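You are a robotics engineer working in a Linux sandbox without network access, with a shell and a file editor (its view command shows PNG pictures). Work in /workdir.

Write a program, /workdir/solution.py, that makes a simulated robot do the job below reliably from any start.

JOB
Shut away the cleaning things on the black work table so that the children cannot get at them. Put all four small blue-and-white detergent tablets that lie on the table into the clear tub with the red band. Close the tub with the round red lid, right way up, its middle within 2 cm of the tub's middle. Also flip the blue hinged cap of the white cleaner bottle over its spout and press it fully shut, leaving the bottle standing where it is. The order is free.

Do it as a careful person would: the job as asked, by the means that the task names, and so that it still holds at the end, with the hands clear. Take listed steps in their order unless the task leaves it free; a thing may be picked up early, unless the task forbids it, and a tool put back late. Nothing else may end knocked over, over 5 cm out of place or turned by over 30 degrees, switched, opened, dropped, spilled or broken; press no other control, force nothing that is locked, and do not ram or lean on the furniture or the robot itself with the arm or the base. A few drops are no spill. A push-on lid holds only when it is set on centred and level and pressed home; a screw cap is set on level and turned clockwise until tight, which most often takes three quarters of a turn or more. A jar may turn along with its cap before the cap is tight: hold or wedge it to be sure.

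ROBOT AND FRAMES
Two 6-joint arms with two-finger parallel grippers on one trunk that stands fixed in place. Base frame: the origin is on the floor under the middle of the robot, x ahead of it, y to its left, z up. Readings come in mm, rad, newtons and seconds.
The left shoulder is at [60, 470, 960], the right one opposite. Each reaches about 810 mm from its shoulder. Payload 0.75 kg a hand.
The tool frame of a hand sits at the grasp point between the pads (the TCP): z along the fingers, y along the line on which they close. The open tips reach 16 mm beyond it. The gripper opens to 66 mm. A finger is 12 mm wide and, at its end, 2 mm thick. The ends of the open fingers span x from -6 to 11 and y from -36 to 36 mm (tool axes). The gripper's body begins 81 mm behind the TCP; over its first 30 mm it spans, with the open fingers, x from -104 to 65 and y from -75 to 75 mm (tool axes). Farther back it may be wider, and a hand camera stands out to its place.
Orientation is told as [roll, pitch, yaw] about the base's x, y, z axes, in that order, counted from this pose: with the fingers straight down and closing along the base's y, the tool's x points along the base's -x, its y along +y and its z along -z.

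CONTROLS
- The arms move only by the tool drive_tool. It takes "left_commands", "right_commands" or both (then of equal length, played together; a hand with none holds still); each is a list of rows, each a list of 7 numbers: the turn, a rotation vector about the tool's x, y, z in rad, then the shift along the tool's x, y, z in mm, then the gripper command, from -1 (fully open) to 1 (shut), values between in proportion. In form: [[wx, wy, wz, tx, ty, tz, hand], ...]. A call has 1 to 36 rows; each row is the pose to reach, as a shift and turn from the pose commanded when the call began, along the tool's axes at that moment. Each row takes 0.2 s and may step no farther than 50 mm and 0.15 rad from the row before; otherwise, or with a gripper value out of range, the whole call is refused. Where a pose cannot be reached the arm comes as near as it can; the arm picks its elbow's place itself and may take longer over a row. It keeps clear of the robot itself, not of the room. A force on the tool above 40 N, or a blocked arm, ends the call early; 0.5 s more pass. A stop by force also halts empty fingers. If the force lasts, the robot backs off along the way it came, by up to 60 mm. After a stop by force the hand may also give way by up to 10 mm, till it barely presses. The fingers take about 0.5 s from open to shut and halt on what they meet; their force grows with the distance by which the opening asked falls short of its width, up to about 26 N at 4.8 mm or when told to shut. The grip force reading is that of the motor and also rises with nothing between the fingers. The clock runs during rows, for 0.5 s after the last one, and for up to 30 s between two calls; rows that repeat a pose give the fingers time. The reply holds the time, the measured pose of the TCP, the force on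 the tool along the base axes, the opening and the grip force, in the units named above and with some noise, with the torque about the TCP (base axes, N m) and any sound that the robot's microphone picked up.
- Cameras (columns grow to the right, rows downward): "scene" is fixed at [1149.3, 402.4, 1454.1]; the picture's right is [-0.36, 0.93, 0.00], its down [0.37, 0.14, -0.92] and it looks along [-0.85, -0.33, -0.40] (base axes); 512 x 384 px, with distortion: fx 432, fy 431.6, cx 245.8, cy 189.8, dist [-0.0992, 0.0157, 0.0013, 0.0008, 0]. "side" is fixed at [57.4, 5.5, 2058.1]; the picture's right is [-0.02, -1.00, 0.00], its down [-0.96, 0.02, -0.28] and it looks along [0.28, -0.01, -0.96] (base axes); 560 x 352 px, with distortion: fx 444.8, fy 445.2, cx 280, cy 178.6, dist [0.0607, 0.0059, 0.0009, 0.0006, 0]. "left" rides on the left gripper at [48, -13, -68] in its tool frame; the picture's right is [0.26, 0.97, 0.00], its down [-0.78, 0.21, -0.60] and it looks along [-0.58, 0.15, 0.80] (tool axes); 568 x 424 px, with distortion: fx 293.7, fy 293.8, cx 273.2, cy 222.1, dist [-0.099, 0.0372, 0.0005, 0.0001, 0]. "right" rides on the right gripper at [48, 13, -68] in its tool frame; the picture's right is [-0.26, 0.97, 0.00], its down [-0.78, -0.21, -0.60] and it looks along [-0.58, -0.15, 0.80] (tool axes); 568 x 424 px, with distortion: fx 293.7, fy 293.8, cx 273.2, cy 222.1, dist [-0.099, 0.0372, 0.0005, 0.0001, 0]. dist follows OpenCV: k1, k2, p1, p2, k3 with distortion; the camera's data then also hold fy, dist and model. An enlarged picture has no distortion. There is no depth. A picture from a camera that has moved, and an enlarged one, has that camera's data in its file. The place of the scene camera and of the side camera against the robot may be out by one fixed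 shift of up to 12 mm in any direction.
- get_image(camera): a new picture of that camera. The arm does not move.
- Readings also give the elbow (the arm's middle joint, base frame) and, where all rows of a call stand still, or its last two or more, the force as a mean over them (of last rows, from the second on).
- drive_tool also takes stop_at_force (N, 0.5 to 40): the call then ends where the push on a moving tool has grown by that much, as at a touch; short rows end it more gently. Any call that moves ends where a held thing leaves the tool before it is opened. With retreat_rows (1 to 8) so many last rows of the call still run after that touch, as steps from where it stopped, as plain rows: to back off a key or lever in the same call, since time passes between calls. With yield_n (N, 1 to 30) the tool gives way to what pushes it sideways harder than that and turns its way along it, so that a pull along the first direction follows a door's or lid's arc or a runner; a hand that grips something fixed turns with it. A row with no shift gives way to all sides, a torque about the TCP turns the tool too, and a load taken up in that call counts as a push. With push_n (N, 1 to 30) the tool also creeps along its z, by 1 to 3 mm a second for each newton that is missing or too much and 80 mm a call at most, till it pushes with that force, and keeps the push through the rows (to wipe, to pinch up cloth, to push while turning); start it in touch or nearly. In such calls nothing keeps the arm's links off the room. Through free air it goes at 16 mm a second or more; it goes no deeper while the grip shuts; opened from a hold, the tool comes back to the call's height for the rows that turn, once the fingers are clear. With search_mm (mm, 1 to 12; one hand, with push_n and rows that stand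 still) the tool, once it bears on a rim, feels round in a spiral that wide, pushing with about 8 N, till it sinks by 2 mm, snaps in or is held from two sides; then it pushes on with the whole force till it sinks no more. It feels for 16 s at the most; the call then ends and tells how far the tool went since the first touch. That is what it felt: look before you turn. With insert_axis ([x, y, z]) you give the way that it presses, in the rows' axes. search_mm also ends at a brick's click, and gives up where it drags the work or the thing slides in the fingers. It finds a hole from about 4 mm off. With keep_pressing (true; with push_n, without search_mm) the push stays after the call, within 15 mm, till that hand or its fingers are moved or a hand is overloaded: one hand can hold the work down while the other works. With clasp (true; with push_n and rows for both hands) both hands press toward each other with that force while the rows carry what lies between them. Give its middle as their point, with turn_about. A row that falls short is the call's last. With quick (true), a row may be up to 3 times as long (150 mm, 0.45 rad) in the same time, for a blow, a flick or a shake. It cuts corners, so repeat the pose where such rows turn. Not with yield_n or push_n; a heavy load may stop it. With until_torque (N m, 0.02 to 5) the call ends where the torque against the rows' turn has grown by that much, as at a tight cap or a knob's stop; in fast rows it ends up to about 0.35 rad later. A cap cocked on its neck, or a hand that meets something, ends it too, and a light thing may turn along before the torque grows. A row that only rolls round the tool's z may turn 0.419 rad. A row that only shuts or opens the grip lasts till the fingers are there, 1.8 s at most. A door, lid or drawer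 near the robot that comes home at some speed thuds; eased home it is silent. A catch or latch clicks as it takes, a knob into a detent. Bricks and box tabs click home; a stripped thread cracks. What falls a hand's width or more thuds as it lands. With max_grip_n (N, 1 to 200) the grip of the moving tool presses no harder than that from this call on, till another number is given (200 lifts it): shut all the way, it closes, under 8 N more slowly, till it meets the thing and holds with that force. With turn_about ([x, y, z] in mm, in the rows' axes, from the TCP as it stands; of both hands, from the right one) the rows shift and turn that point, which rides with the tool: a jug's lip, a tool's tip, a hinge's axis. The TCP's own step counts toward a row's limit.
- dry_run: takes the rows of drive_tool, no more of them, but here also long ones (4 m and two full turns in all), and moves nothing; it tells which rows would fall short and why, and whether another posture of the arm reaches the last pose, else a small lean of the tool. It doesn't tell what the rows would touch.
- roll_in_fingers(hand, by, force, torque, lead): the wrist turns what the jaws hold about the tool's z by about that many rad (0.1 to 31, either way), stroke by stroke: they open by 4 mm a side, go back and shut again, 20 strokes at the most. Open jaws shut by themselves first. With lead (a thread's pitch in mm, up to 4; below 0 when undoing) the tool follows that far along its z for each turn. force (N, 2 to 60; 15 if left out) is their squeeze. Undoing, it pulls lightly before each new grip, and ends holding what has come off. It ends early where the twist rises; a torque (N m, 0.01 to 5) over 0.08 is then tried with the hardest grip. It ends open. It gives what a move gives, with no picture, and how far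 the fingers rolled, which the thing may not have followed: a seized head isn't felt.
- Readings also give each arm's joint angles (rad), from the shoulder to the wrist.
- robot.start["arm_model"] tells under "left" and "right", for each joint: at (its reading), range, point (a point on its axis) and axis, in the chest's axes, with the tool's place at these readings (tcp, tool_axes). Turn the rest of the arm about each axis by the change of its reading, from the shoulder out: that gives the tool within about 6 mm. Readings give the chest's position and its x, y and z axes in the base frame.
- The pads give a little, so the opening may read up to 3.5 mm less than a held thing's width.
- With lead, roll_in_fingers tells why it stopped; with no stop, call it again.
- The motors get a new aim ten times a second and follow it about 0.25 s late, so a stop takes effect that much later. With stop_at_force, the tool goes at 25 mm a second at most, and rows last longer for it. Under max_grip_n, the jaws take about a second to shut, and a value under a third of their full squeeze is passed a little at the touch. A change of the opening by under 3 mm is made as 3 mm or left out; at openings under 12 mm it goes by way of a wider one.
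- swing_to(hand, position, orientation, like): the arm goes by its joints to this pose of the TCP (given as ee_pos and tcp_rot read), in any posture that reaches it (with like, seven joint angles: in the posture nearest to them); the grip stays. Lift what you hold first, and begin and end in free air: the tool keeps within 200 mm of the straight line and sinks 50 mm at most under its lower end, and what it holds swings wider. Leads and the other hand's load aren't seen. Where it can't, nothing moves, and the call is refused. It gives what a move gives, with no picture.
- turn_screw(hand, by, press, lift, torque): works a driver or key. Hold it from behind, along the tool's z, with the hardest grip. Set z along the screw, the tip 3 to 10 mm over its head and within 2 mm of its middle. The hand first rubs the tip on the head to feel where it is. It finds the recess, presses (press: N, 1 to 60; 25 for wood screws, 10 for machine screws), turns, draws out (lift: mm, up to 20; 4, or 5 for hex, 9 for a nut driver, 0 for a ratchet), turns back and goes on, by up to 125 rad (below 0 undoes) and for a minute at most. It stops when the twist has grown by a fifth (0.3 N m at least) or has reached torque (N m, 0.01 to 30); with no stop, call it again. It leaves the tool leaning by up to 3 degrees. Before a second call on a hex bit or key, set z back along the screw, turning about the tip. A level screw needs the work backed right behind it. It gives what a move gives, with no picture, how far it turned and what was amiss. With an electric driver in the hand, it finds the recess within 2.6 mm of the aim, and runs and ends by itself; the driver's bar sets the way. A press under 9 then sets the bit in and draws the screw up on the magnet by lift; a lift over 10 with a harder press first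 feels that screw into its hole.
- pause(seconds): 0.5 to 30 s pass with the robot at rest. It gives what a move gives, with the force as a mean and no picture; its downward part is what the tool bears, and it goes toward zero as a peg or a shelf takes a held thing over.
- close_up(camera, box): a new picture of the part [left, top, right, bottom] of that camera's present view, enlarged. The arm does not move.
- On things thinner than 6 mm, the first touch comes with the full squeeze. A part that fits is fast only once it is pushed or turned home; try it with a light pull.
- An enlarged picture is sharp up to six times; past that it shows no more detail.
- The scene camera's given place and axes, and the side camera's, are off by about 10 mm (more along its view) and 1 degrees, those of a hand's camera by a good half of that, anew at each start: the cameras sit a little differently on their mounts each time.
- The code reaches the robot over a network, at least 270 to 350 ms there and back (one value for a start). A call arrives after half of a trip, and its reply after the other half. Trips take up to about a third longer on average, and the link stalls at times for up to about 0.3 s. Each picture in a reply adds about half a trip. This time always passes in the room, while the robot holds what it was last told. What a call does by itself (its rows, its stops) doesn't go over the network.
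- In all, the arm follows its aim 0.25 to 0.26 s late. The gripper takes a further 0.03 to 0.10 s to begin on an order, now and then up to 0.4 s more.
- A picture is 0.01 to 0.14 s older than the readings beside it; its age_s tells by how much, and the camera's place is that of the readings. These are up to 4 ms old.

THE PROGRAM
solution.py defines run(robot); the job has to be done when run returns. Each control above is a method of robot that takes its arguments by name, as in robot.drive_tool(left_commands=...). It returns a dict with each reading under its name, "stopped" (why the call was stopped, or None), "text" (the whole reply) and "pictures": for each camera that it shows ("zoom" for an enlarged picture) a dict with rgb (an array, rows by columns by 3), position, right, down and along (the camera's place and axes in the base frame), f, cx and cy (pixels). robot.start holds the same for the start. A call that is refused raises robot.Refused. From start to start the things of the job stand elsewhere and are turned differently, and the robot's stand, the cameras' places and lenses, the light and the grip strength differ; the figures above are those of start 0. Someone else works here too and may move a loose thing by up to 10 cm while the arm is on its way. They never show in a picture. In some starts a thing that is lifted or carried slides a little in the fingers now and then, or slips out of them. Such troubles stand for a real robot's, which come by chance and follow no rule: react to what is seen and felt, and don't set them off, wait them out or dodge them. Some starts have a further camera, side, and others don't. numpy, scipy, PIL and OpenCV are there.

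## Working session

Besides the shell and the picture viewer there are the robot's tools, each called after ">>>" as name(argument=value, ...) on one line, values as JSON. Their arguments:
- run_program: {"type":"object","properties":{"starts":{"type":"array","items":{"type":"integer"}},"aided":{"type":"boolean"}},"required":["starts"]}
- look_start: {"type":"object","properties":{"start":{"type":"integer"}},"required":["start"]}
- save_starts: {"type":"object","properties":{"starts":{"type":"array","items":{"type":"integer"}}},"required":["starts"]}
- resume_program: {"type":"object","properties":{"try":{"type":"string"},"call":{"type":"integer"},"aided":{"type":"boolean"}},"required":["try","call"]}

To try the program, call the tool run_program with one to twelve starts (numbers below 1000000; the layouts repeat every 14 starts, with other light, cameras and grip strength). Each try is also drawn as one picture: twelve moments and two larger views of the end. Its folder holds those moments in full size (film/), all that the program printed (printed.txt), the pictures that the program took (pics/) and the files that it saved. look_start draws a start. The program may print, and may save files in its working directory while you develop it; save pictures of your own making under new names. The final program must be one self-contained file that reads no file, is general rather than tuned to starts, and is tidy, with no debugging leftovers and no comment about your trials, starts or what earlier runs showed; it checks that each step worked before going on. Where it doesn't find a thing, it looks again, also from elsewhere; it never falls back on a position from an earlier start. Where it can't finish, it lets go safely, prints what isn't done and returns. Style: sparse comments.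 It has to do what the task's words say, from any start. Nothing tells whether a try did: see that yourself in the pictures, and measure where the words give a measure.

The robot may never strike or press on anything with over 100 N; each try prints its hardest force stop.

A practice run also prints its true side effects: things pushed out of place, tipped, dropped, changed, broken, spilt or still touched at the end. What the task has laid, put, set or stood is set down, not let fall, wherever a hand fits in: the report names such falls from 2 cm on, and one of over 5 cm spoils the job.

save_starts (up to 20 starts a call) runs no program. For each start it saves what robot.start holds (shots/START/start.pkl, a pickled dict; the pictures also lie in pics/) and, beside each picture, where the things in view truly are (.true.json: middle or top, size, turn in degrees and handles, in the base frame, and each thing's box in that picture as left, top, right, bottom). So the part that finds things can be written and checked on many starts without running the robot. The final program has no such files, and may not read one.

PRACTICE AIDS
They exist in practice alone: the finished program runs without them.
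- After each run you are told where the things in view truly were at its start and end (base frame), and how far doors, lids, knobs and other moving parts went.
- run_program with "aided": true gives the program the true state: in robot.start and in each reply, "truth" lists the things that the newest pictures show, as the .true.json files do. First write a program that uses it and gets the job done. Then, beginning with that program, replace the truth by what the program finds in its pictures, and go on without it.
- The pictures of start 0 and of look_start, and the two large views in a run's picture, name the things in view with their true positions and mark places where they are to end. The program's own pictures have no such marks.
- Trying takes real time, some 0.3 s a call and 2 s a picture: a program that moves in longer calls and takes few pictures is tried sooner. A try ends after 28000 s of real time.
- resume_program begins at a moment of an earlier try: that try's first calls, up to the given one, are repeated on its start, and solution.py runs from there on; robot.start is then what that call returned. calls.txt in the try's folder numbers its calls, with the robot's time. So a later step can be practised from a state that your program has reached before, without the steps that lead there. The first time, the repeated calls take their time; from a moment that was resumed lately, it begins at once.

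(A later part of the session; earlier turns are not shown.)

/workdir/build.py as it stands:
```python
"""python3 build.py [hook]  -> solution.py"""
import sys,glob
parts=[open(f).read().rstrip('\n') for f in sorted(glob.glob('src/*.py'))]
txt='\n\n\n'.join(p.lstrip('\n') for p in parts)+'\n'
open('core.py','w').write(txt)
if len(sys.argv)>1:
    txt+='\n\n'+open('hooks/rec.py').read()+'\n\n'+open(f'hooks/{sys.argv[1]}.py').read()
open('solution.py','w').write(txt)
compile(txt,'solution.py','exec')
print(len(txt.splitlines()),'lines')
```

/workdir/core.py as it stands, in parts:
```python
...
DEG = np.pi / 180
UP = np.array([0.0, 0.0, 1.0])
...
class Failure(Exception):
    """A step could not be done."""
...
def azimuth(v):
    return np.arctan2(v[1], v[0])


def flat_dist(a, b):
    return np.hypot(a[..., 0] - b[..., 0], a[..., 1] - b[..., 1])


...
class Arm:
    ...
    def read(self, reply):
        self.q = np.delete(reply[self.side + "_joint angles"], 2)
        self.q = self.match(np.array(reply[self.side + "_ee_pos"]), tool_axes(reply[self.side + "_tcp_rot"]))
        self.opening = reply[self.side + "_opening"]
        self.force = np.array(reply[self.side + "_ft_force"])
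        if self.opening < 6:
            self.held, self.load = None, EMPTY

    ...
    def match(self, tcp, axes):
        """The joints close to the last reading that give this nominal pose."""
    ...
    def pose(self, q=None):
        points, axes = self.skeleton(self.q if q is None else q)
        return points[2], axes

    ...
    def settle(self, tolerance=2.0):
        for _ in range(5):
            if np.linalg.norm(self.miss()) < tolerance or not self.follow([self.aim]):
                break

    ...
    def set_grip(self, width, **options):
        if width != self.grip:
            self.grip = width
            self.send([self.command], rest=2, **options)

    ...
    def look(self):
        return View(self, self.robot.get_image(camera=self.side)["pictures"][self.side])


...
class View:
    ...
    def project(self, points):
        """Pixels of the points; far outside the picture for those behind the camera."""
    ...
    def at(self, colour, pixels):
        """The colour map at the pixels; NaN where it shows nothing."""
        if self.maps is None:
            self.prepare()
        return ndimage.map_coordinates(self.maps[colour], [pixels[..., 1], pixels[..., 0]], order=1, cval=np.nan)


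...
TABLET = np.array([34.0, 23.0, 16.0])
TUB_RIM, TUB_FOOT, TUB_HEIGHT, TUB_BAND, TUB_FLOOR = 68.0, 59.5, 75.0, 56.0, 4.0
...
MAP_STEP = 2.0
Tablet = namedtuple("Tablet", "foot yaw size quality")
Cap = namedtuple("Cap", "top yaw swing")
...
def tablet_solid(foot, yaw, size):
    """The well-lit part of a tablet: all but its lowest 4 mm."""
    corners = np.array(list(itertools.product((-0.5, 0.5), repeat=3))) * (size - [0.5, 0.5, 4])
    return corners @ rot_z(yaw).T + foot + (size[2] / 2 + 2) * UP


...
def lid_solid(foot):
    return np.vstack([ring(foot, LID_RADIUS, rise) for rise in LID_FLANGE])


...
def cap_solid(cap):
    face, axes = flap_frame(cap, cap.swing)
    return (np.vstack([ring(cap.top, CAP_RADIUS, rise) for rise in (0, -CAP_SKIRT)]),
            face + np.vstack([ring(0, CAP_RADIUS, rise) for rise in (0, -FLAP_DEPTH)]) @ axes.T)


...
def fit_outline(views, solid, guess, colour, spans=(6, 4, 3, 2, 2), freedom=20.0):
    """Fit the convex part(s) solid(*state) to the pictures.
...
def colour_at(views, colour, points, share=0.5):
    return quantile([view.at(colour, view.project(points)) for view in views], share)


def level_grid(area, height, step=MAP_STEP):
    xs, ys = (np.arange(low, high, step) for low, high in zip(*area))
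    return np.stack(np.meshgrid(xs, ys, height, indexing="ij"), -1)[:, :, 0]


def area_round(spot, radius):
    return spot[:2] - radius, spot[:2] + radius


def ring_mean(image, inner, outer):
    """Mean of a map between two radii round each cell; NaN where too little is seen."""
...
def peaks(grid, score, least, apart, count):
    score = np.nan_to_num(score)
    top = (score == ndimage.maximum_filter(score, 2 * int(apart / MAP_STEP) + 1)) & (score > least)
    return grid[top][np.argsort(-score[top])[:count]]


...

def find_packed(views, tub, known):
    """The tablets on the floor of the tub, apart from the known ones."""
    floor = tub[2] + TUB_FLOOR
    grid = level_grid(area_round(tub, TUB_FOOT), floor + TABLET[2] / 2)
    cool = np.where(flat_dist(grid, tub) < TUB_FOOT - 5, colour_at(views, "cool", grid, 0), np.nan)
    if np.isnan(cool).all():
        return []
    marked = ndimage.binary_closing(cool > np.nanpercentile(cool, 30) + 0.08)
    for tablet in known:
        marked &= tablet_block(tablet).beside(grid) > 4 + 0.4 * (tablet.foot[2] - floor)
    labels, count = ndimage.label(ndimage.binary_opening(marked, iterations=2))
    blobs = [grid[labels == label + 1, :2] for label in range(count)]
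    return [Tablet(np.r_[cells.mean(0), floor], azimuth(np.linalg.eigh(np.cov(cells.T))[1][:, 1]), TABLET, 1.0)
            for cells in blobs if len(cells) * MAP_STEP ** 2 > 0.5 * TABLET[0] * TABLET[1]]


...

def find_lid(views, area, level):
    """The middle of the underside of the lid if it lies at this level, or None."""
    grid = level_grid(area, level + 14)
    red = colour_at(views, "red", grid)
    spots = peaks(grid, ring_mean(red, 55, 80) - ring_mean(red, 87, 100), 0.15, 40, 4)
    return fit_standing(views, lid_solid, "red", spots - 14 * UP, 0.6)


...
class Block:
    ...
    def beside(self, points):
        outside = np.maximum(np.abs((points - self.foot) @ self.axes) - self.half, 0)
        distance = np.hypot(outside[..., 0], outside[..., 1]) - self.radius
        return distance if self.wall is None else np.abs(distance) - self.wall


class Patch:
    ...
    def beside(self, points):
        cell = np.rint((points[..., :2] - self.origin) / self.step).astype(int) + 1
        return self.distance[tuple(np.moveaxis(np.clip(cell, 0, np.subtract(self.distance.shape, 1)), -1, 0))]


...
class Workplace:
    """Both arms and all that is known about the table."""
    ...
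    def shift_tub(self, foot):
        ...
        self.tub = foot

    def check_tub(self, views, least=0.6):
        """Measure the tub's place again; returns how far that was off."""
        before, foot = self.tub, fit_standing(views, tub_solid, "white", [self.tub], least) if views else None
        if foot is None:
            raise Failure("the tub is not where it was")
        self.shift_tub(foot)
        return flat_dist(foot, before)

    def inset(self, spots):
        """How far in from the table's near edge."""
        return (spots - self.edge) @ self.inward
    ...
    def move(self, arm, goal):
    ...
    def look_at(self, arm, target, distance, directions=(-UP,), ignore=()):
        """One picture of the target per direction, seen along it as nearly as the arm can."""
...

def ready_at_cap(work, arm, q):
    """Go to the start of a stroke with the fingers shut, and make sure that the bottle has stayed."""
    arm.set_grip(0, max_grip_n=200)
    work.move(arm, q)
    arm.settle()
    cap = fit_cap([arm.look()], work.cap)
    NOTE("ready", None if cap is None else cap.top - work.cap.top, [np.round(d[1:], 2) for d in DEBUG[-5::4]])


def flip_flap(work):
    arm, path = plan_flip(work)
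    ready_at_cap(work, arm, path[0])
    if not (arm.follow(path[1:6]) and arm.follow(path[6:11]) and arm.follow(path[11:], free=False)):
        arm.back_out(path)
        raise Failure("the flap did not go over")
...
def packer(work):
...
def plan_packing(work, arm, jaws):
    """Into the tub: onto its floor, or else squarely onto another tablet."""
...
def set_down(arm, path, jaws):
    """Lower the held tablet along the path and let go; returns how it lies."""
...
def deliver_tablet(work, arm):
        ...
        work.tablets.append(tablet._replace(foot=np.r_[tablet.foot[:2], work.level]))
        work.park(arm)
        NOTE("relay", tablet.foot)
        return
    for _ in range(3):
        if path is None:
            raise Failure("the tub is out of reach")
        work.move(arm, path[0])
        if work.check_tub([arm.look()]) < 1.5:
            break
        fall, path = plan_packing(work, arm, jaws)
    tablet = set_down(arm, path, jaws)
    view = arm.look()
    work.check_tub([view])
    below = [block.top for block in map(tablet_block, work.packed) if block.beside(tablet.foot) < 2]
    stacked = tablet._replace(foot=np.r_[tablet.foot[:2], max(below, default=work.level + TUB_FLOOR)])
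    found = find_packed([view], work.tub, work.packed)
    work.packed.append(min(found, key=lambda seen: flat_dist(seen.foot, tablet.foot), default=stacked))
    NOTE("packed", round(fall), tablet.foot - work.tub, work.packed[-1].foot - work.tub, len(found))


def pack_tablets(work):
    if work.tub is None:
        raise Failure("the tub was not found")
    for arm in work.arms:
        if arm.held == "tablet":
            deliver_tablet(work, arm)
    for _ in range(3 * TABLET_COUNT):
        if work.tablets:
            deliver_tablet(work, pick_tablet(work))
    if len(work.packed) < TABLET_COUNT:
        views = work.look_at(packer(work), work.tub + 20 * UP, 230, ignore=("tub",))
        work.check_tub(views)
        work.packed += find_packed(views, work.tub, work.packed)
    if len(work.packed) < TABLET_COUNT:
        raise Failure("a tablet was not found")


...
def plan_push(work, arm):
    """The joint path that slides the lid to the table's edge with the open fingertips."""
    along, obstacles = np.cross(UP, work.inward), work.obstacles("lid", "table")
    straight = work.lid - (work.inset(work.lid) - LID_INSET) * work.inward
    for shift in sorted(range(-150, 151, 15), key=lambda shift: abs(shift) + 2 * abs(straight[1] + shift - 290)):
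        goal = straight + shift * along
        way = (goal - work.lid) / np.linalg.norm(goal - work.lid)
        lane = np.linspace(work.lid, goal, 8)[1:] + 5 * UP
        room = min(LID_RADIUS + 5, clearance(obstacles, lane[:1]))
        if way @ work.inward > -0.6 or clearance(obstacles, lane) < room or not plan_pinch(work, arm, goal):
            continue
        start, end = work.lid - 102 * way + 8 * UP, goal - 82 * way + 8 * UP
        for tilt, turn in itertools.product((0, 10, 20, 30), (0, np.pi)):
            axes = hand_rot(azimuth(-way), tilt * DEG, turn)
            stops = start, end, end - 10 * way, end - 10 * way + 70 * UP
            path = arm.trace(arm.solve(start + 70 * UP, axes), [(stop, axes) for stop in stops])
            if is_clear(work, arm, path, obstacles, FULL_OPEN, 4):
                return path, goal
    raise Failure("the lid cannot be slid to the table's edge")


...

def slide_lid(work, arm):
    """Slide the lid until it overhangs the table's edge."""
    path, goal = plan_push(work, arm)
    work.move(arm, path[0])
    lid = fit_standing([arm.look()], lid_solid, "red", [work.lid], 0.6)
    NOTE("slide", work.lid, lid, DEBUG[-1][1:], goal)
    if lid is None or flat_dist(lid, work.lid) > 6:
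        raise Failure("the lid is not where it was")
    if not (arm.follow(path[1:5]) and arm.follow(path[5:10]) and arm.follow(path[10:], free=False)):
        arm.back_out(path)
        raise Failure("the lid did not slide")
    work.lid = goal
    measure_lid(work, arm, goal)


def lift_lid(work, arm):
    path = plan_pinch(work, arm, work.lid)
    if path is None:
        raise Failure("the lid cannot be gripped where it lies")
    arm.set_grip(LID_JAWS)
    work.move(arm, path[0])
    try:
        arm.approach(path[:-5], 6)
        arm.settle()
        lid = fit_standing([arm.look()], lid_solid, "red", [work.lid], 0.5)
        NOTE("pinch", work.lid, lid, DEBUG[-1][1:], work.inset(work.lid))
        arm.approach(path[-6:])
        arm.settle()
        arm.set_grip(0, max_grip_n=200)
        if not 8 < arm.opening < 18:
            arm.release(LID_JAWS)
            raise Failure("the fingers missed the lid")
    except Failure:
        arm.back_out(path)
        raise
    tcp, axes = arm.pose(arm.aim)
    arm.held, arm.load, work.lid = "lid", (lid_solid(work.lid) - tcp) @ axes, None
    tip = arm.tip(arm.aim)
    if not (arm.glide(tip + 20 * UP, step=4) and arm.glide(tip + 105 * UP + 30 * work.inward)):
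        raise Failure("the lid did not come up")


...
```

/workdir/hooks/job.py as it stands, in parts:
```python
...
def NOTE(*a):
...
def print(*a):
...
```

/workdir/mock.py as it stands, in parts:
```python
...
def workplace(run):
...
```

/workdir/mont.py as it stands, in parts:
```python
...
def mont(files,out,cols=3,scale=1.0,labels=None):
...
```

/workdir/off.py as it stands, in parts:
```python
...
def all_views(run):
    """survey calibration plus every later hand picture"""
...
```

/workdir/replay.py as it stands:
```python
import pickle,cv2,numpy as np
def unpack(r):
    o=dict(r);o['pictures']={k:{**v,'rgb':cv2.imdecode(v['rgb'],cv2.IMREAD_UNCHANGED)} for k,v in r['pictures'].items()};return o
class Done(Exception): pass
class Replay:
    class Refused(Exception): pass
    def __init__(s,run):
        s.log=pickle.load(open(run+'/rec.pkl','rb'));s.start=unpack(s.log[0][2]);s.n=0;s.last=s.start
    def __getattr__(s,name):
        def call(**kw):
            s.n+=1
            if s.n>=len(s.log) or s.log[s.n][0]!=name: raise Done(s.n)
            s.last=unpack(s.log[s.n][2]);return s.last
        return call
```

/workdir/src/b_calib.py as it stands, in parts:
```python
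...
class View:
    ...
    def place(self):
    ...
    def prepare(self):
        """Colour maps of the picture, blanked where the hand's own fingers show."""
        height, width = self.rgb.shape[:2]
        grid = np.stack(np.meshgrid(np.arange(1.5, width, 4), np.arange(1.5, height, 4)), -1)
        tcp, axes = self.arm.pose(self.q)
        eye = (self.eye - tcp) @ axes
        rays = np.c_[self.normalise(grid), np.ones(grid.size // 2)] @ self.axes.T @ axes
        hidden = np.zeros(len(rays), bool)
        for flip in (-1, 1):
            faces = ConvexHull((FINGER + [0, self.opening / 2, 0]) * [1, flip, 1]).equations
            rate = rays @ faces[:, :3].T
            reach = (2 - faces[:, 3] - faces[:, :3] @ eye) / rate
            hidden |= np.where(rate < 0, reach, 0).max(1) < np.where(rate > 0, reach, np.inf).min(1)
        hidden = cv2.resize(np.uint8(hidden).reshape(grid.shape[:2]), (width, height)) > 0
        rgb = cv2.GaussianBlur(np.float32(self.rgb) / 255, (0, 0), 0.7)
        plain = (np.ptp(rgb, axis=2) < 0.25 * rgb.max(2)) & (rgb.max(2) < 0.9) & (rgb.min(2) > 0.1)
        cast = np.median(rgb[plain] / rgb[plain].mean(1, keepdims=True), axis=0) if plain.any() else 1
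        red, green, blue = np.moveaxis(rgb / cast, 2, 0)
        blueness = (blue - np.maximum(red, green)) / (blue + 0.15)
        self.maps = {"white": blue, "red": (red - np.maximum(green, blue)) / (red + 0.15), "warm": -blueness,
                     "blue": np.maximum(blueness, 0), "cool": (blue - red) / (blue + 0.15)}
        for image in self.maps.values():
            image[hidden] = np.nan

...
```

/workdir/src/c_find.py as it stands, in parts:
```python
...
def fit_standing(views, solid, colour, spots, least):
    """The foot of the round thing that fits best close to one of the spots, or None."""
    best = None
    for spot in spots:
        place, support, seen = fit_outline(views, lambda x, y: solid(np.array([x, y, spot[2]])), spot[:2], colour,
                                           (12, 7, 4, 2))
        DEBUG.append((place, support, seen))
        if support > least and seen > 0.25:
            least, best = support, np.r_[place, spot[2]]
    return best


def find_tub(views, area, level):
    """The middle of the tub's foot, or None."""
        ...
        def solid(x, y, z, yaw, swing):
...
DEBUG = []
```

View /workdir/v/a.png

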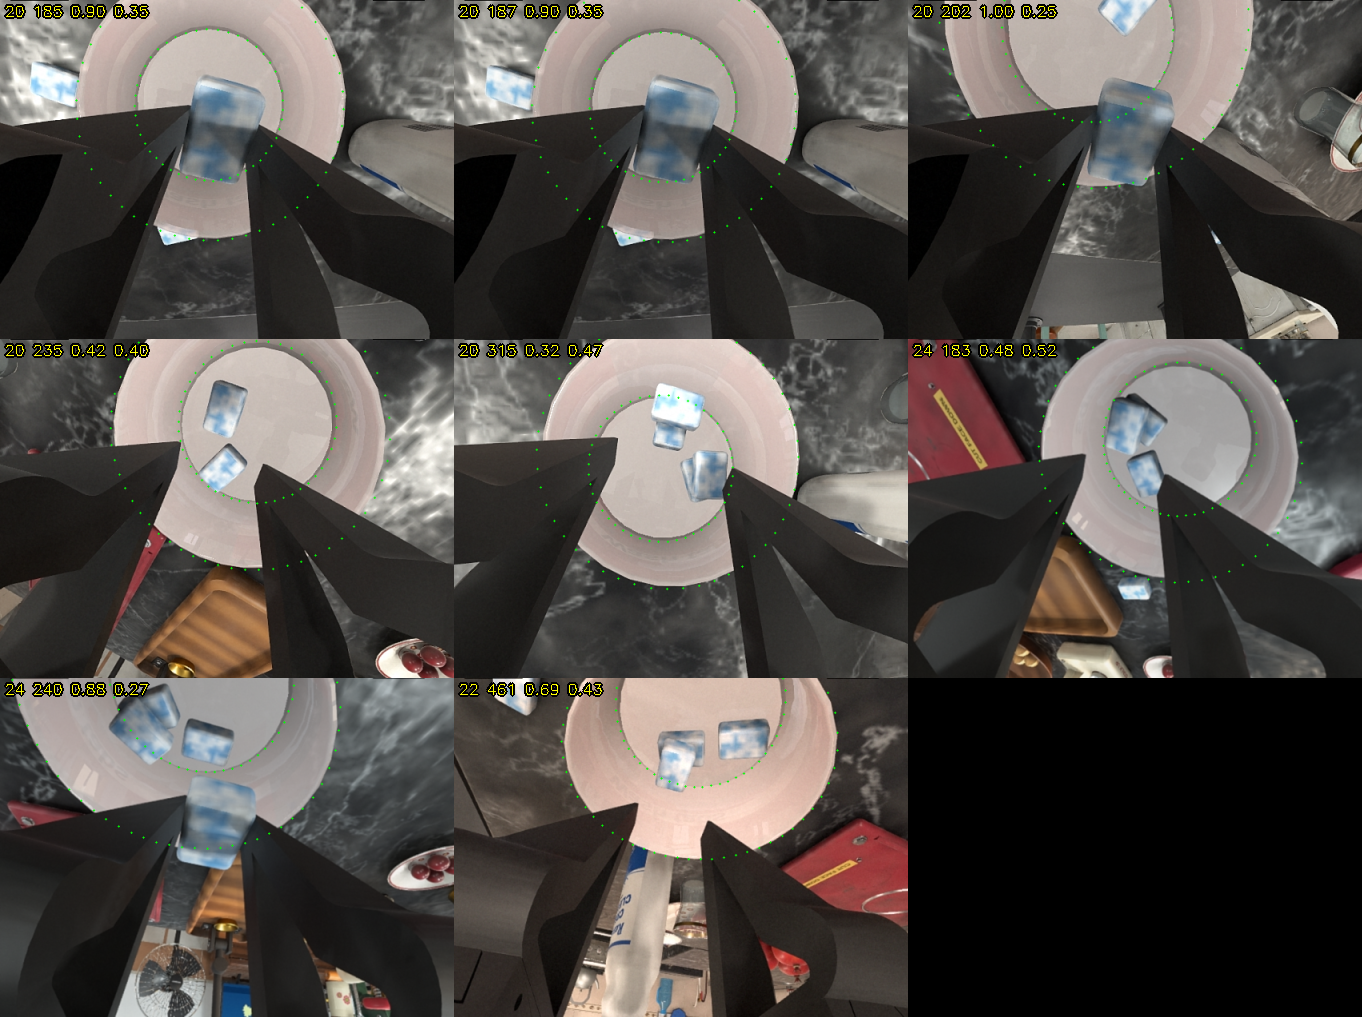

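```bash
cd /workdir && cat > t.py <<'EOF'
from off import *
from mont import mont
import re
ims=[];labs=[]
for k in range(19,25):
    run='runs/019_start%d'%k
    arms,views,z,pts,truth=all_views(run)
    txt=open(run+'/printed.txt').read()
    cap=None
    for line in txt.split('\n'):
        m=re.match(r'\s*(\d+) cap \[(.*?)\] (\S+) (\S+)',line)
        if m: cap=Cap(np.array(m[2].split(),float),float(m[3])*DEG,float(m[4])*DEG)
        m=re.match(r'\s*(\d+) ready',line)
        if m and cap.swing>1:
            v=[v for v in views if v.n<int(m[1])][-1]
            res=[]
            for d in ((0,0),(6,0),(0,-6),(20,10),(-15,25)):
                s,sup,seen=fit_outline([v],lambda x,y,z:cap_solid(cap._replace(top=np.array([x,y,z]))),cap.top+[*d,0],'blue',(9,6,4,2),np.array([20,20,3]))
                res.append((s-cap.top,round(sup,2),round(seen,2)))
            print(k,res)
            im=v.rgb[...,::-1].copy()
            for q in v.project(np.vstack(cap_solid(cap))).astype(int): cv2.circle(im,tuple(map(int,q)),1,(0,255,0),-1)
            ims.append(im);labs.append(str(k))
R=Replay(run);print([ (n,list(r['pictures'])) for n,kw,r in R.log[:6]]); print(arms[0].limits)
mont(ims[:6],'v/a.png',3,0.8,labs)
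EOF
python3 t.py
```

```text
19 [(array([ 0.52,  1.2 , -0.23]), np.float64(0.61), 1.67), (array([ 0.52,  1.19, -0.22]), np.float64(0.6), 1.67), (array([ 0.54,  1.12, -0.25]), np.float64(0.6), 1.67), (array([20., 10.,  0.]), 0.0, 1.58), (array([-15.71,  24.88,   1.09]), np.float64(0.08), 2.0)]
20 [(array([ 1.5 ,  3.51, -0.43]), np.float64(0.39), 1.9), (array([ 1.49,  3.49, -0.47]), np.float64(0.39), 1.9), (array([ 1.45,  3.08, -0.7 ]), np.float64(0.39), 1.9), (array([ 1.43,  3.93, -0.29]), np.float64(0.39), 1.92), (array([-9.25, 21.73,  0.52]), np.float64(0.05), 2.0)]
21 [(array([ 0.56, -1.95, -0.61]), np.float64(0.23), 1.65), (array([ 0.57, -0.98, -1.11]), np.float64(0.27), 1.65), (array([ 0.48, -1.89, -0.65]), np.float64(0.23), 1.65), (array([28.9 , 11.7 ,  0.69]), 0.0, 1.03), (array([-15.,  25.,   0.]), 0.0, 1.48)]
22 [(array([-0.58,  4.28,  0.03]), np.float64(0.26), 1.8), (array([-0.74,  4.59,  0.16]), np.float64(0.27), 1.8), (array([-0.43,  3.98, -0.13]), np.float64(0.27), 1.8), (array([20., 10.,  0.]), 0.0, 1.68), (array([-15.,  25.,   0.]), 0.0, 2.0)]
23 [(array([ 0.48,  1.69, -0.14]), np.float64(0.6), 1.72), (array([ 0.5 ,  1.67, -0.14]), np.float64(0.6), 1.72), (array([ 0.52,  1.55, -0.2 ]), np.float64(0.61), 1.72), (array([20., 10.,  0.]), 0.0, 1.65), (array([-13.29,  19.8 ,   0.05]), np.float64(0.07), 2.0)]
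24 [(array([ 1.03,  1.45, -0.04]), np.float64(0.45), 1.75), (array([ 1.04,  1.4 , -0.07]), np.float64(0.46), 1.75), (array([ 1.07,  1.23, -0.15]), np.float64(0.45), 1.75), (array([20., 10.,  0.]), 0.0, 1.7), (array([-11.04,  16.51,   0.37]), np.float64(0.06), 2.0)]
[('start', ['scene', 'right', 'left', 'side']), ('drive_tool', []), ('get_image', ['left']), ('drive_tool', []), ('get_image', ['left']), ('drive_tool', [])]
[[-3.05 -1.82  0.03 -3.05 -1.83 -3.05]
 [ 3.05  1.22  3.11  3.05  2.2   3.05]]
```

View /workdir/v/a.png

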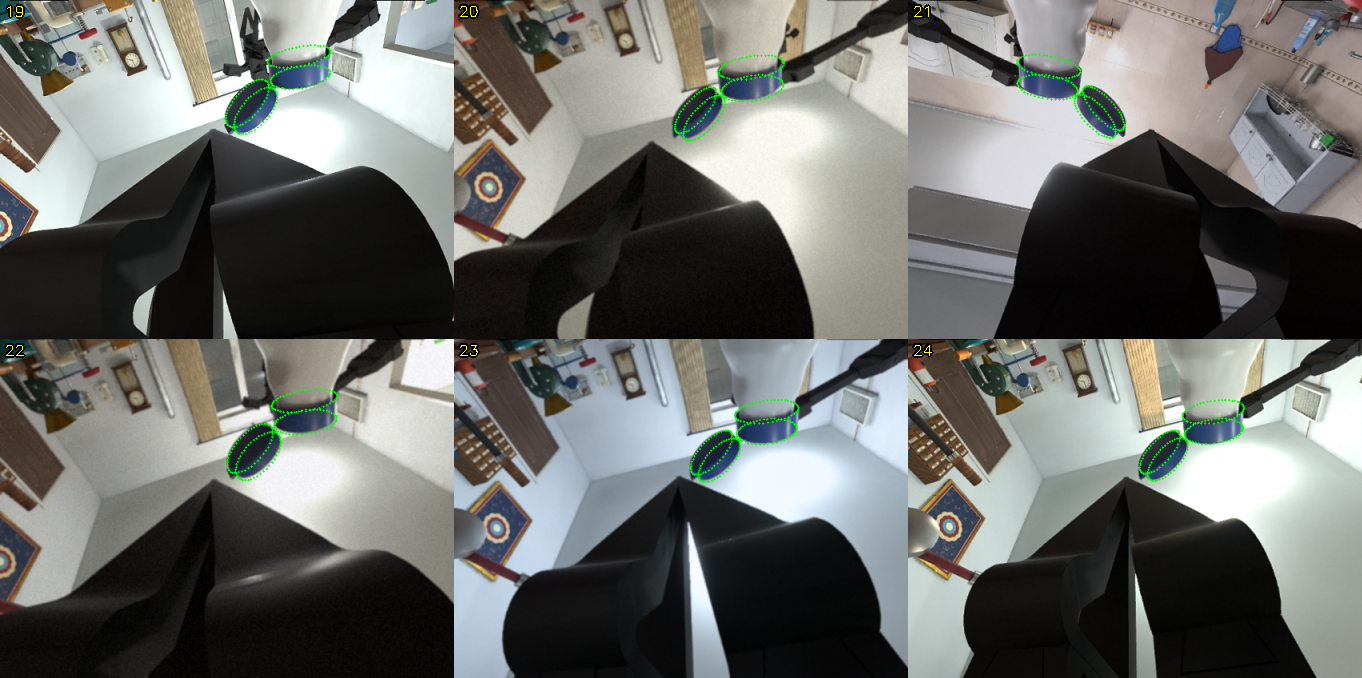

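```bash
cd /workdir && python3 - <<'EOF'
import re
def sub(f,a,b):
    s=open(f).read();assert s.count(a)==1,(f,a,s.count(a));open(f,'w').write(s.replace(a,b))
sub('src/b_calib.py','''"blue": np.maximum(blueness, 0), "cool": (blue - red) / (blue + 0.15)}''','''"blue": np.maximum(blueness, 0), "cool": (blue - red) / (blue + 0.15), "dark": -red}''')
sub('src/c_find.py','''        place, support, seen = fit_outline(views, lambda x, y: solid(np.array([x, y, spot[2]])), spot[:2], colour,
                                           (12, 7, 4, 2))
        DEBUG.append((place, support, seen))
        if support > least and seen > 0.25:
            least, best = support, np.r_[place, spot[2]]''','''        place, support, seen = fit_outline(views, lambda *foot: solid(np.array(foot)), spot, colour,
                                           (12, 7, 4, 2), np.array([20, 20, 2]))
        DEBUG.append((place, support, seen))
        if support > least and seen > 0.15 and abs(place[2] - spot[2]) < 10:
            least, best = support, np.r_[place[:2], spot[2]]''')
EOF
cat > ed.py <<'EOF'
def sub(f,a,b):
    f='src/'+[x for x in __import__('os').listdir('src') if x.startswith(f)][0]
    s=open(f).read();assert s.count(a)==1,(f,a,s.count(a));open(f,'w').write(s.replace(a,b))
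def rep(f,name,new):
    """replace a top-level def or a method"""
    import re
    f='src/'+[x for x in __import__('os').listdir('src') if x.startswith(f)][0]
    s=open(f).read()
    m=re.search(r'^( *)def %s\(.*?(?=\n+(?:^\1[^\s]|^[^\s])|\n*\Z)'%name,s,re.S|re.M)
    assert m,name
    open(f,'w').write(s[:m.start()]+new.strip('\n')+s[m.end():])
EOF
python3 build.py job; cat > t.py <<'EOF'
from off import *
import re
for k in range(19,25):
    run='runs/019_start%d'%k
    arms,views,z,pts,truth=all_views(run)
    txt=open(run+'/printed.txt').read()
    cap=None
    for line in txt.split('\n'):
        m=re.match(r'\s*(\d+) cap \[(.*?)\] (\S+) (\S+)',line)
        if m: cap=Cap(np.array(m[2].split(),float),float(m[3])*DEG,float(m[4])*DEG)
        m=re.match(r'\s*(\d+) ready',line)
        if m:
            v=[v for v in views if v.n<int(m[1])][-1]
            for col in ('blue','dark'):
              res=[]
              for d in ((0,0),(6,0),(20,10),(-15,25)):
                s,sup,seen=fit_outline([v],lambda x,y,z:cap_solid(cap._replace(top=np.array([x,y,z]))),cap.top+[*d,0],col,(9,6,4,2),np.array([20,20,3]))
                res.append('%s %.2f %.1f'%(np.round(s-cap.top),sup,seen))
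              print(k,round(cap.swing,1),col,*res)
    tub=find_tub(views[:20],Workplace.AREA,z);out=[]
    for v in views[20:]:
        tcp,ax=v.arm.pose(v.q)
        if flat_dist(tcp,tub)<110 and tcp[2]<z+160:
            p=fit_standing([v],tub_solid,'white',[tub],0.0);out.append('%s %.2f'%(np.round(core.DEBUG[-1][0]-tub),core.DEBUG[-1][1]))
    print(*out)
EOF
python3 t.py
```

```text
1599 lines
19 2.6 blue [ 1.  1. -0.] 0.61 1.7 [ 1.  1. -0.] 0.60 1.7 [20. 10.  0.] 0.00 1.6 [-16.  25.   1.] 0.08 2.0
19 2.6 dark [ 1.  0. -1.] 0.75 1.7 [ 1.  0. -1.] 0.75 1.7 [25.  3.  1.] 0.16 1.6 [ 0.  2. -0.] 0.73 1.7
19 0.3 blue [ 0.  0. -0.] 0.61 1.3 [ 0.  0. -0.] 0.61 1.3 [ 9.  3. -0.] 0.33 1.2 [-22.  19.  -0.] 0.00 2.0
19 0.3 dark [0. 0. 0.] 0.50 1.3 [0. 0. 0.] 0.50 1.3 [20. 19. -1.] 0.28 1.4 [-18.  18.   0.] 0.16 2.0
[ 0. -0. -0.] 1.00 [ 0. -1. -1.] 1.00 [ 0. -0. -0.] 1.00 [ 0.  0. -0.] 1.00 [ 0. -0. -0.] 1.00 [ 0. -0. -1.] 1.00 [ 0.  0. -0.] 0.96 [ 0.  0. -1.] 0.91
20 2.6 blue [ 2.  4. -0.] 0.39 1.9 [ 1.  3. -0.] 0.39 1.9 [ 1.  4. -0.] 0.39 1.9 [-9. 22.  1.] 0.05 2.0
20 2.6 dark [ 2.  1. -1.] 0.76 1.9 [ 2.  1. -1.] 0.76 1.9 [27.  1.  1.] 0.09 1.7 [ 2.  2. -1.] 0.77 1.9
20 0.3 blue [ 1.  1. -0.] 0.59 1.4 [ 1.  1. -0.] 0.59 1.4 [10.  4. -0.] 0.29 1.3 [-15.  25.   0.] 0.00 2.0
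20 0.3 dark [ 1.  0. -1.] 0.46 1.4 [ 1.  0. -1.] 0.46 1.4 [10.  6. -0.] 0.20 1.3 [-9. 24.  0.] 0.12 2.0
[ 2. -1.  0.] 0.90 [ 3. -1.  0.] 0.90 [ 3. -1.  1.] 0.88 [ 2. -1. -0.] 1.00 [ 2. -1.  0.] 1.00 [ 2. -1.  0.] 1.00 [ 2. -0. -2.] 0.71 [ 1. -1.  0.] 0.91 [ 2. -3. -0.] 0.91 [ 1. -1. -1.] 1.00 [ 1. -2. -1.] 1.00 [ 1. -2. -2.] 1.00
21 2.6 blue [ 1. -2. -1.] 0.23 1.6 [ 1. -1. -1.] 0.27 1.6 [29. 12.  1.] 0.00 1.0 [-15.  25.   0.] 0.00 1.5
21 2.6 dark [ 1. -0. -1.] 0.73 1.6 [ 1. -0. -1.] 0.73 1.6 [16. 17.  1.] 0.16 1.3 [-17.  25.  -0.] 0.12 1.6
21 0.4 blue [ 0. -2.  0.] 0.60 1.1 [ 0. -2.  0.] 0.60 1.1 [ 0. -1.  1.] 0.60 1.1 [-15.  25.   0.] 0.00 0.0
21 0.4 dark [ 0. -1. -0.] 0.51 1.1 [ 0. -1. -0.] 0.49 1.1 [21. 18. -0.] 0.00 1.1 [-15.  25.   0.] 0.00 0.0
21 0.4 blue [ 0. -0.  1.] 0.63 1.1 [ 0. -0.  1.] 0.63 1.1 [20. 10.  0.] 0.00 1.2 [-15.  25.   0.] 0.00 0.0
21 0.4 dark [ 0. -0. -0.] 0.42 1.1 [ 0. -0. -0.] 0.42 1.1 [19. 18. -0.] 0.00 1.1 [-15.  25.   0.] 0.00 0.0
21 0.4 blue [ 0. -1.  0.] 0.62 1.1 [ 0. -1.  1.] 0.62 1.1 [20. 10.  0.] 0.00 1.2 [-15.  25.   0.] 0.00 0.0
21 0.4 dark [ 0. -1. -0.] 0.55 1.1 [ 0. -1. -0.] 0.54 1.1 [18. 18. -0.] 0.00 1.1 [-15.  25.   0.] 0.00 0.0
21 0.3 blue [ 1. -0. -0.] 0.59 1.8 [ 1. -0. -0.] 0.59 1.8 [10. 10. -0.] 0.04 2.0 [-7. 12.  0.] 0.21 1.9
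21 0.3 dark [ 1. -0. -0.] 0.44 1.8 [ 1. -0. -0.] 0.44 1.8 [17. 11. -1.] 0.25 1.7 [-9. 31. -0.] 0.18 1.5
[ 0. -1.  0.] 1.00 [ 1. -1.  0.] 1.00 [ 1. -1. -0.] 0.84 [-0. -1. -1.] 0.67 [-0. -1.  0.] 1.00 [ 1. -1.  0.] 1.00 [ 0. -1.  0.] 1.00 [ 0. -1. -0.] 1.00
22 2.6 blue [-1.  4.  0.] 0.26 1.8 [-1.  5.  0.] 0.27 1.8 [20. 10.  0.] 0.00 1.7 [-15.  25.   0.] 0.00 2.0
22 2.6 dark [-0.  3. -0.] 0.77 1.8 [-0.  2. -0.] 0.77 1.8 [15.  9. -0.] 0.11 1.8 [-0.  3. -0.] 0.78 1.8
22 0.2 blue [1. 1. 0.] 0.62 1.4 [1. 1. 0.] 0.62 1.4 [ 8.  3. -0.] 0.30 1.4 [-15.  25.   0.] 0.00 2.0
22 0.2 dark [0. 1. 0.] 0.44 1.4 [0. 1. 0.] 0.44 1.4 [15. 11.  0.] 0.15 1.5 [-23.  27.  -0.] 0.23 2.0
22 0.1 blue [ 0. -0. -0.] 0.62 1.5 [ 0. -0. -0.] 0.64 1.5 [20. 10.  0.] 0.00 1.3 [-15.  25.   0.] 0.00 2.0
22 0.1 dark [ 0. -0.  1.] 0.43 1.4 [ 0. -0.  1.] 0.43 1.4 [18. 12. -0.] 0.15 1.5 [-22.  27.  -0.] 0.15 2.0
22 0.1 blue [ 1.  0. -1.] 0.65 1.5 [ 1.  0. -1.] 0.65 1.5 [ 1.  0. -1.] 0.63 1.5 [-15.  25.   0.] 0.00 2.0
22 0.1 dark [1. 0. 0.] 0.43 1.5 [1. 0. 0.] 0.43 1.5 [18. 12. -0.] 0.11 1.5 [-25.  23.  -0.] 0.13 2.0
22 0.1 blue [ 1. -0. -1.] 0.64 1.4 [ 1. -0. -1.] 0.64 1.4 [20. 10.  0.] 0.00 1.3 [-15.  25.   0.] 0.00 2.0
22 0.1 dark [ 0. -0.  0.] 0.44 1.4 [ 0. -0. -0.] 0.44 1.4 [18. 13.  0.] 0.11 1.5 [-23.  27.  -1.] 0.15 2.0
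22 0.1 blue [ 1.  0. -1.] 0.62 1.4 [ 1.  0. -1.] 0.62 1.4 [20. 10.  0.] 0.00 1.3 [-15.  25.   0.] 0.00 2.0
22 0.1 dark [0. 0. 0.] 0.45 1.4 [0. 0. 0.] 0.45 1.4 [18. 14. -0.] 0.16 1.4 [-24.  27.  -0.] 0.18 2.0
[ 0. -0. -1.] 0.94 [ 0. -1. -0.] 0.95 [ 0. -1. -0.] 1.00 [ 0. -0. -1.] 1.00 [ 0. -1. -1.] 1.00 [ 1. -1. -1.] 1.00 [ 0. -1. -1.] 1.00 [ 0. -1. -1.] 1.00
23 2.6 blue [ 0.  2. -0.] 0.60 1.7 [ 1.  2. -0.] 0.60 1.7 [20. 10.  0.] 0.00 1.6 [-13.  20.   0.] 0.07 2.0
23 2.6 dark [ 1.  0. -1.] 0.79 1.7 [ 1.  0. -1.] 0.79 1.7 [15. 13. -0.] 0.16 1.8 [ 0.  1. -0.] 0.80 1.7
23 0.4 blue [1. 0. 0.] 0.70 2.0 [1. 0. 0.] 0.70 2.0 [1. 1. 0.] 0.70 2.0 [ 1.  1. -0.] 0.70 2.0
23 0.4 dark [ 1.  1. -1.] 0.52 2.0 [ 0.  2. -1.] 0.52 2.0 [16.  2.  1.] 0.13 2.0 [-15.  35.  -1.] 0.13 2.0
23 0.3 blue [ 1.  1. -1.] 0.60 1.4 [ 1.  1. -1.] 0.60 1.4 [ 9.  4. -0.] 0.30 1.4 [-15.  25.   0.] 0.00 2.0
23 0.3 dark [ 1.  0. -2.] 0.45 1.4 [ 1.  0. -2.] 0.45 1.4 [ 9. 14. -1.] 0.17 1.6 [-15.  13.   0.] 0.11 2.0
[ 0. -0. -0.] 1.00 [-0. -1. -0.] 1.00 [-0. -0.  0.] 1.00 [-0. -0. -0.] 0.97 [-0. -0.  0.] 0.83 [-0. -0.  0.] 0.83 [-0. -0. -0.] 0.92 [ 0. -1. -0.] 1.00
24 2.6 blue [ 1.  1. -0.] 0.45 1.8 [ 1.  1. -0.] 0.46 1.8 [20. 10.  0.] 0.00 1.7 [-11.  17.   0.] 0.06 2.0
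24 2.6 dark [ 1. -0. -1.] 0.76 1.8 [ 1. -0. -1.] 0.76 1.8 [15. 16. -1.] 0.15 1.8 [-18.  24.  -0.] 0.16 2.0
24 0.4 blue [0. 0. 1.] 0.64 2.0 [0. 0. 1.] 0.64 2.0 [0. 1. 1.] 0.67 2.0 [0. 1. 1.] 0.67 2.0
24 0.4 dark [-0.  3. -1.] 0.53 2.0 [-0.  3. -1.] 0.53 2.0 [20.  1.  1.] 0.19 2.0 [-9. 11. -2.] 0.27 2.0
24 0.3 blue [ 1.  0. -1.] 0.60 1.4 [ 1.  0. -1.] 0.60 1.4 [ 9.  3. -0.] 0.32 1.3 [-15.  25.   0.] 0.00 2.0
24 0.3 dark [ 1.  0. -1.] 0.48 1.4 [ 1.  0. -1.] 0.48 1.4 [14.  9. -0.] 0.18 1.4 [-12.  26.   0.] 0.17 2.0
[-0. -0. -0.] 1.00 [-0. -1. -1.] 1.00 [ 0. -1. -0.] 1.00 [ 0. -1. -1.] 1.00 [ 0. -0. -0.] 0.96 [ 1. -1. -2.] 0.90 [ 1. -1. -0.] 0.88 [ 1. -1. -0.] 0.83 [ 1. -1.  0.] 1.00
```

```bash
cd /workdir && python3 - <<'EOF'
from ed import *
rep('e_','ready_at_cap','''
def ready_at_cap(work, arm, q):
    """Go to the start of a stroke with the fingers shut, and make sure that the bottle has stayed."""
    arm.set_grip(0, max_grip_n=200)
    work.move(arm, q)
    arm.settle()
    cap, view = work.cap, arm.look()
    fits = [fit_outline([view], lambda *top: cap_solid(cap._replace(top=np.array(top))), cap.top, colour,
                        (9, 6, 4, 2), np.array([20, 20, 3])) for colour in ("blue", "dark")]
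    top, support, seen = max(fits, key=lambda fit: fit[1])
    NOTE("ready", top - cap.top, support, seen)
    if seen > 0.5 and (support < 0.4 or flat_dist(top, cap.top) > 7):
        raise Failure("the bottle is not where it was")
''')
rep('c_','find_packed','''
def find_packed(view, tub, known):
    """The tablets on the floor of the tub, apart from the known ones."""
    floor = tub[2] + TUB_FLOOR
    grid = level_grid(area_round(tub, TUB_FOOT), floor + TABLET[2] / 2)
    pixels = view.project(grid)
    cool = np.where(flat_dist(grid, tub) < TUB_FOOT - 5, view.at("cool", pixels), np.nan)
    if np.isnan(cool).all():
        return []
    marked = ndimage.binary_closing(cool > np.nanpercentile(cool, 30) + 0.08)
    for foot, yaw, size, _ in known:
        sides = ConvexHull(view.project(tablet_solid(foot - 4 * UP, yaw, size + [6, 6, 5]))).equations
        marked &= (pixels @ sides[:, :2].T + sides[:, 2]).max(-1) > 0
    labels, count = ndimage.label(ndimage.binary_opening(marked, iterations=2))
    blobs = [grid[labels == label + 1, :2] for label in range(count)]
    return [Tablet(np.r_[cells.mean(0), floor], azimuth(np.linalg.eigh(np.cov(cells.T))[1][:, 1]), TABLET, 1.0)
            for cells in blobs if len(cells) * MAP_STEP ** 2 > 0.6 * TABLET[0] * TABLET[1]]
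''')
sub('c_','''def find_lid(''','''def find_tub_again(views, foot):
    """The middle of the tub's foot where it was or nearby, from pictures that look into it; or None."""
    grid = level_grid(area_round(foot, 220), foot[2] + TUB_HEIGHT)
    white = colour_at(views, "white", grid)
    spots = peaks(grid, ring_mean(white, 54, 66) - ring_mean(white, 70, 80), 0.08, 20, 3) - TUB_HEIGHT * UP
    found = fit_standing(views, tub_solid, "white", [foot], 0.6)
    return fit_standing(views, tub_solid, "white", spots, 0.7) if found is None else found


def find_lid(''')
rep('d_','check_tub','''
    def check_tub(self, arm):
        """Measure the tub's place again from above it; returns the picture and how far the place was off."""
        before, views = self.tub, [arm.look()]
        foot = find_tub_again(views, before)
        if foot is None:
            views = self.look_at(arm, before + 40 * UP, 260, ignore=("tub",))
            foot = find_tub_again(views, before) if views else None
        if foot is None:
            raise Failure("the tub is not where it was")
        self.shift_tub(foot)
        return views[0], flat_dist(foot, before)
''')
sub('f_','''        if work.check_tub([arm.look()]) < 1.5:
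            break
        fall, path = plan_packing(work, arm, jaws)
    tablet = set_down(arm, path, jaws)
    view = arm.look()
    work.check_tub([view])
    below = [block.top for block in map(tablet_block, work.packed) if block.beside(tablet.foot) < 2]
    stacked = tablet._replace(foot=np.r_[tablet.foot[:2], max(below, default=work.level + TUB_FLOOR)])
    found = find_packed([view], work.tub, work.packed)
    work.packed.append(min(found, key=lambda seen: flat_dist(seen.foot, tablet.foot), default=stacked))
    NOTE("packed", round(fall), tablet.foot - work.tub, work.packed[-1].foot - work.tub, len(found))
''','''        if work.check_tub(arm)[1] < 1.5 and np.abs(arm.q - path[0]).max() < 0.1:
            break
        fall, path = plan_packing(work, arm, jaws)
    else:
        raise Failure("the tub's place is not certain")
    tablet = set_down(arm, path, jaws)
    below = [block.top for block in map(tablet_block, work.packed) if block.beside(tablet.foot) < 2]
    work.packed.append(tablet._replace(foot=np.r_[tablet.foot[:2], max(below, default=work.level + TUB_FLOOR)]))
    found = find_packed(work.check_tub(arm)[0], work.tub, work.packed if below else work.packed[:-1])
    work.packed[-1] = min(found, key=lambda seen: flat_dist(seen.foot, tablet.foot), default=work.packed[-1])
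    NOTE("packed", round(fall), tablet.foot - work.tub, work.packed[-1].foot - work.tub, len(found))
''')
sub('f_','''        views = work.look_at(packer(work), work.tub + 20 * UP, 230, ignore=("tub",))
        work.check_tub(views)
        work.packed += find_packed(views, work.tub, work.packed)
''','''        work.packed += find_packed(work.check_tub(packer(work))[0], work.tub, work.packed)
''')
sub('g_','for tilt, turn in itertools.product((0, 10, 20, 30), (0, np.pi)):','for turn, tilt in itertools.product((np.pi, 0), (0, 10, 20, 30)):')
sub('g_','''    path, goal = plan_push(work, arm)
    work.move(arm, path[0])
    lid = fit_standing([arm.look()], lid_solid, "red", [work.lid], 0.6)
    NOTE("slide", work.lid, lid, DEBUG[-1][1:], goal)
    if lid is None or flat_dist(lid, work.lid) > 6:
        raise Failure("the lid is not where it was")
''','''    path, goal = plan_push(work, arm)
    work.move(arm, path[0])
    check_lid(work, arm)
''')
sub('g_','''def slide_lid(''','''def check_lid(work, arm):
    """Make sure that the lid has stayed, as far as the hand's camera shows it."""
    foot, support, seen = fit_outline([arm.look()], lambda *foot: lid_solid(np.array(foot)), work.lid, "red",
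                                      (12, 7, 4, 2), np.array([20, 20, 2]))
    NOTE("check lid", foot - work.lid, support, seen)
    if seen > 0.2 and (support < 0.4 or flat_dist(foot, work.lid) > 7):
        raise Failure("the lid is not where it was")


def slide_lid(''')
sub('g_','''        lid = fit_standing([arm.look()], lid_solid, "red", [work.lid], 0.5)
        NOTE("pinch", work.lid, lid, DEBUG[-1][1:], work.inset(work.lid))
''','''        check_lid(work, arm)
''')
sub('g_','''    view = arm.look()
''','''    view = arm.look()
    arm.robot.get_image(camera="scene")
''')
EOF
python3 build.py job
cat > t.py <<'EOF'
from mock import *
core.NOTE=lambda *a:None
from core import *
for k in range(14):
    w=workplace('sv/%d'%k);w.tablets=[];w.cap=w.cap._replace(swing=0.)
    try:
        p,g=plan_push(w,w.left);ax=w.left.pose(p[0])[1];print(k,w.lid,g,'camfacing',np.round(-ax[:,0]@(g-w.lid)/np.linalg.norm(g-w.lid),2),p[0][5])
    except Failure as e: print(k,e)
EOF
python3 t.py
```

```text
1623 lines
0 [406.71 357.42 929.43] [311.12 297.75 929.43] camfacing 1.0 -2.4626634309181945
1 [363.28 219.62 926.57] [315.51 280.38 926.57] camfacing 0.98 2.9641700806093563
2 [315.1  326.81 926.41] [264.78 296.81 926.41] camfacing 1.0 -2.273131619017922
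3 [432.6  318.64 931.23] [360.11 287.88 931.23] camfacing 1.0 -2.572426630917699
4 [379.93 350.78 928.61] [269.   291.36 928.61] camfacing 0.94 -2.27292701444182
5 [333.44 258.56 929.73] [265.11 289.04 929.73] camfacing 1.0 -2.8951694816087925
6 [380.68 415.31 926.98] [320.38 341.56 926.98] camfacing 1.0 -2.4225078217389946
7 [394.54 416.83 933.43] [319.15 328.   933.43] camfacing 1.0 -2.3718277977257953
8 [376.87 315.82 923.74] [313.03 286.6  923.74] camfacing 1.0 -2.4617094309802035
9 [416.89 315.07 929.11] [313.72 298.81 929.11] camfacing 1.0 -2.709468805930425
10 [365.07 281.98 931.91] [315.2  281.98 931.91] camfacing 1.0 -2.6948153914703434
11 [321.53 410.74 928.56] [271.87 350.65 928.56] camfacing 1.0 -2.331330396052365
12 [442.11 341.7  927.29] [371.22 297.81 927.29] camfacing 1.0 -2.481819491293259
13 [337.83 348.71 927.9 ] [312.9 319.1 927.9] camfacing 1.0 -2.1839452587007453
```

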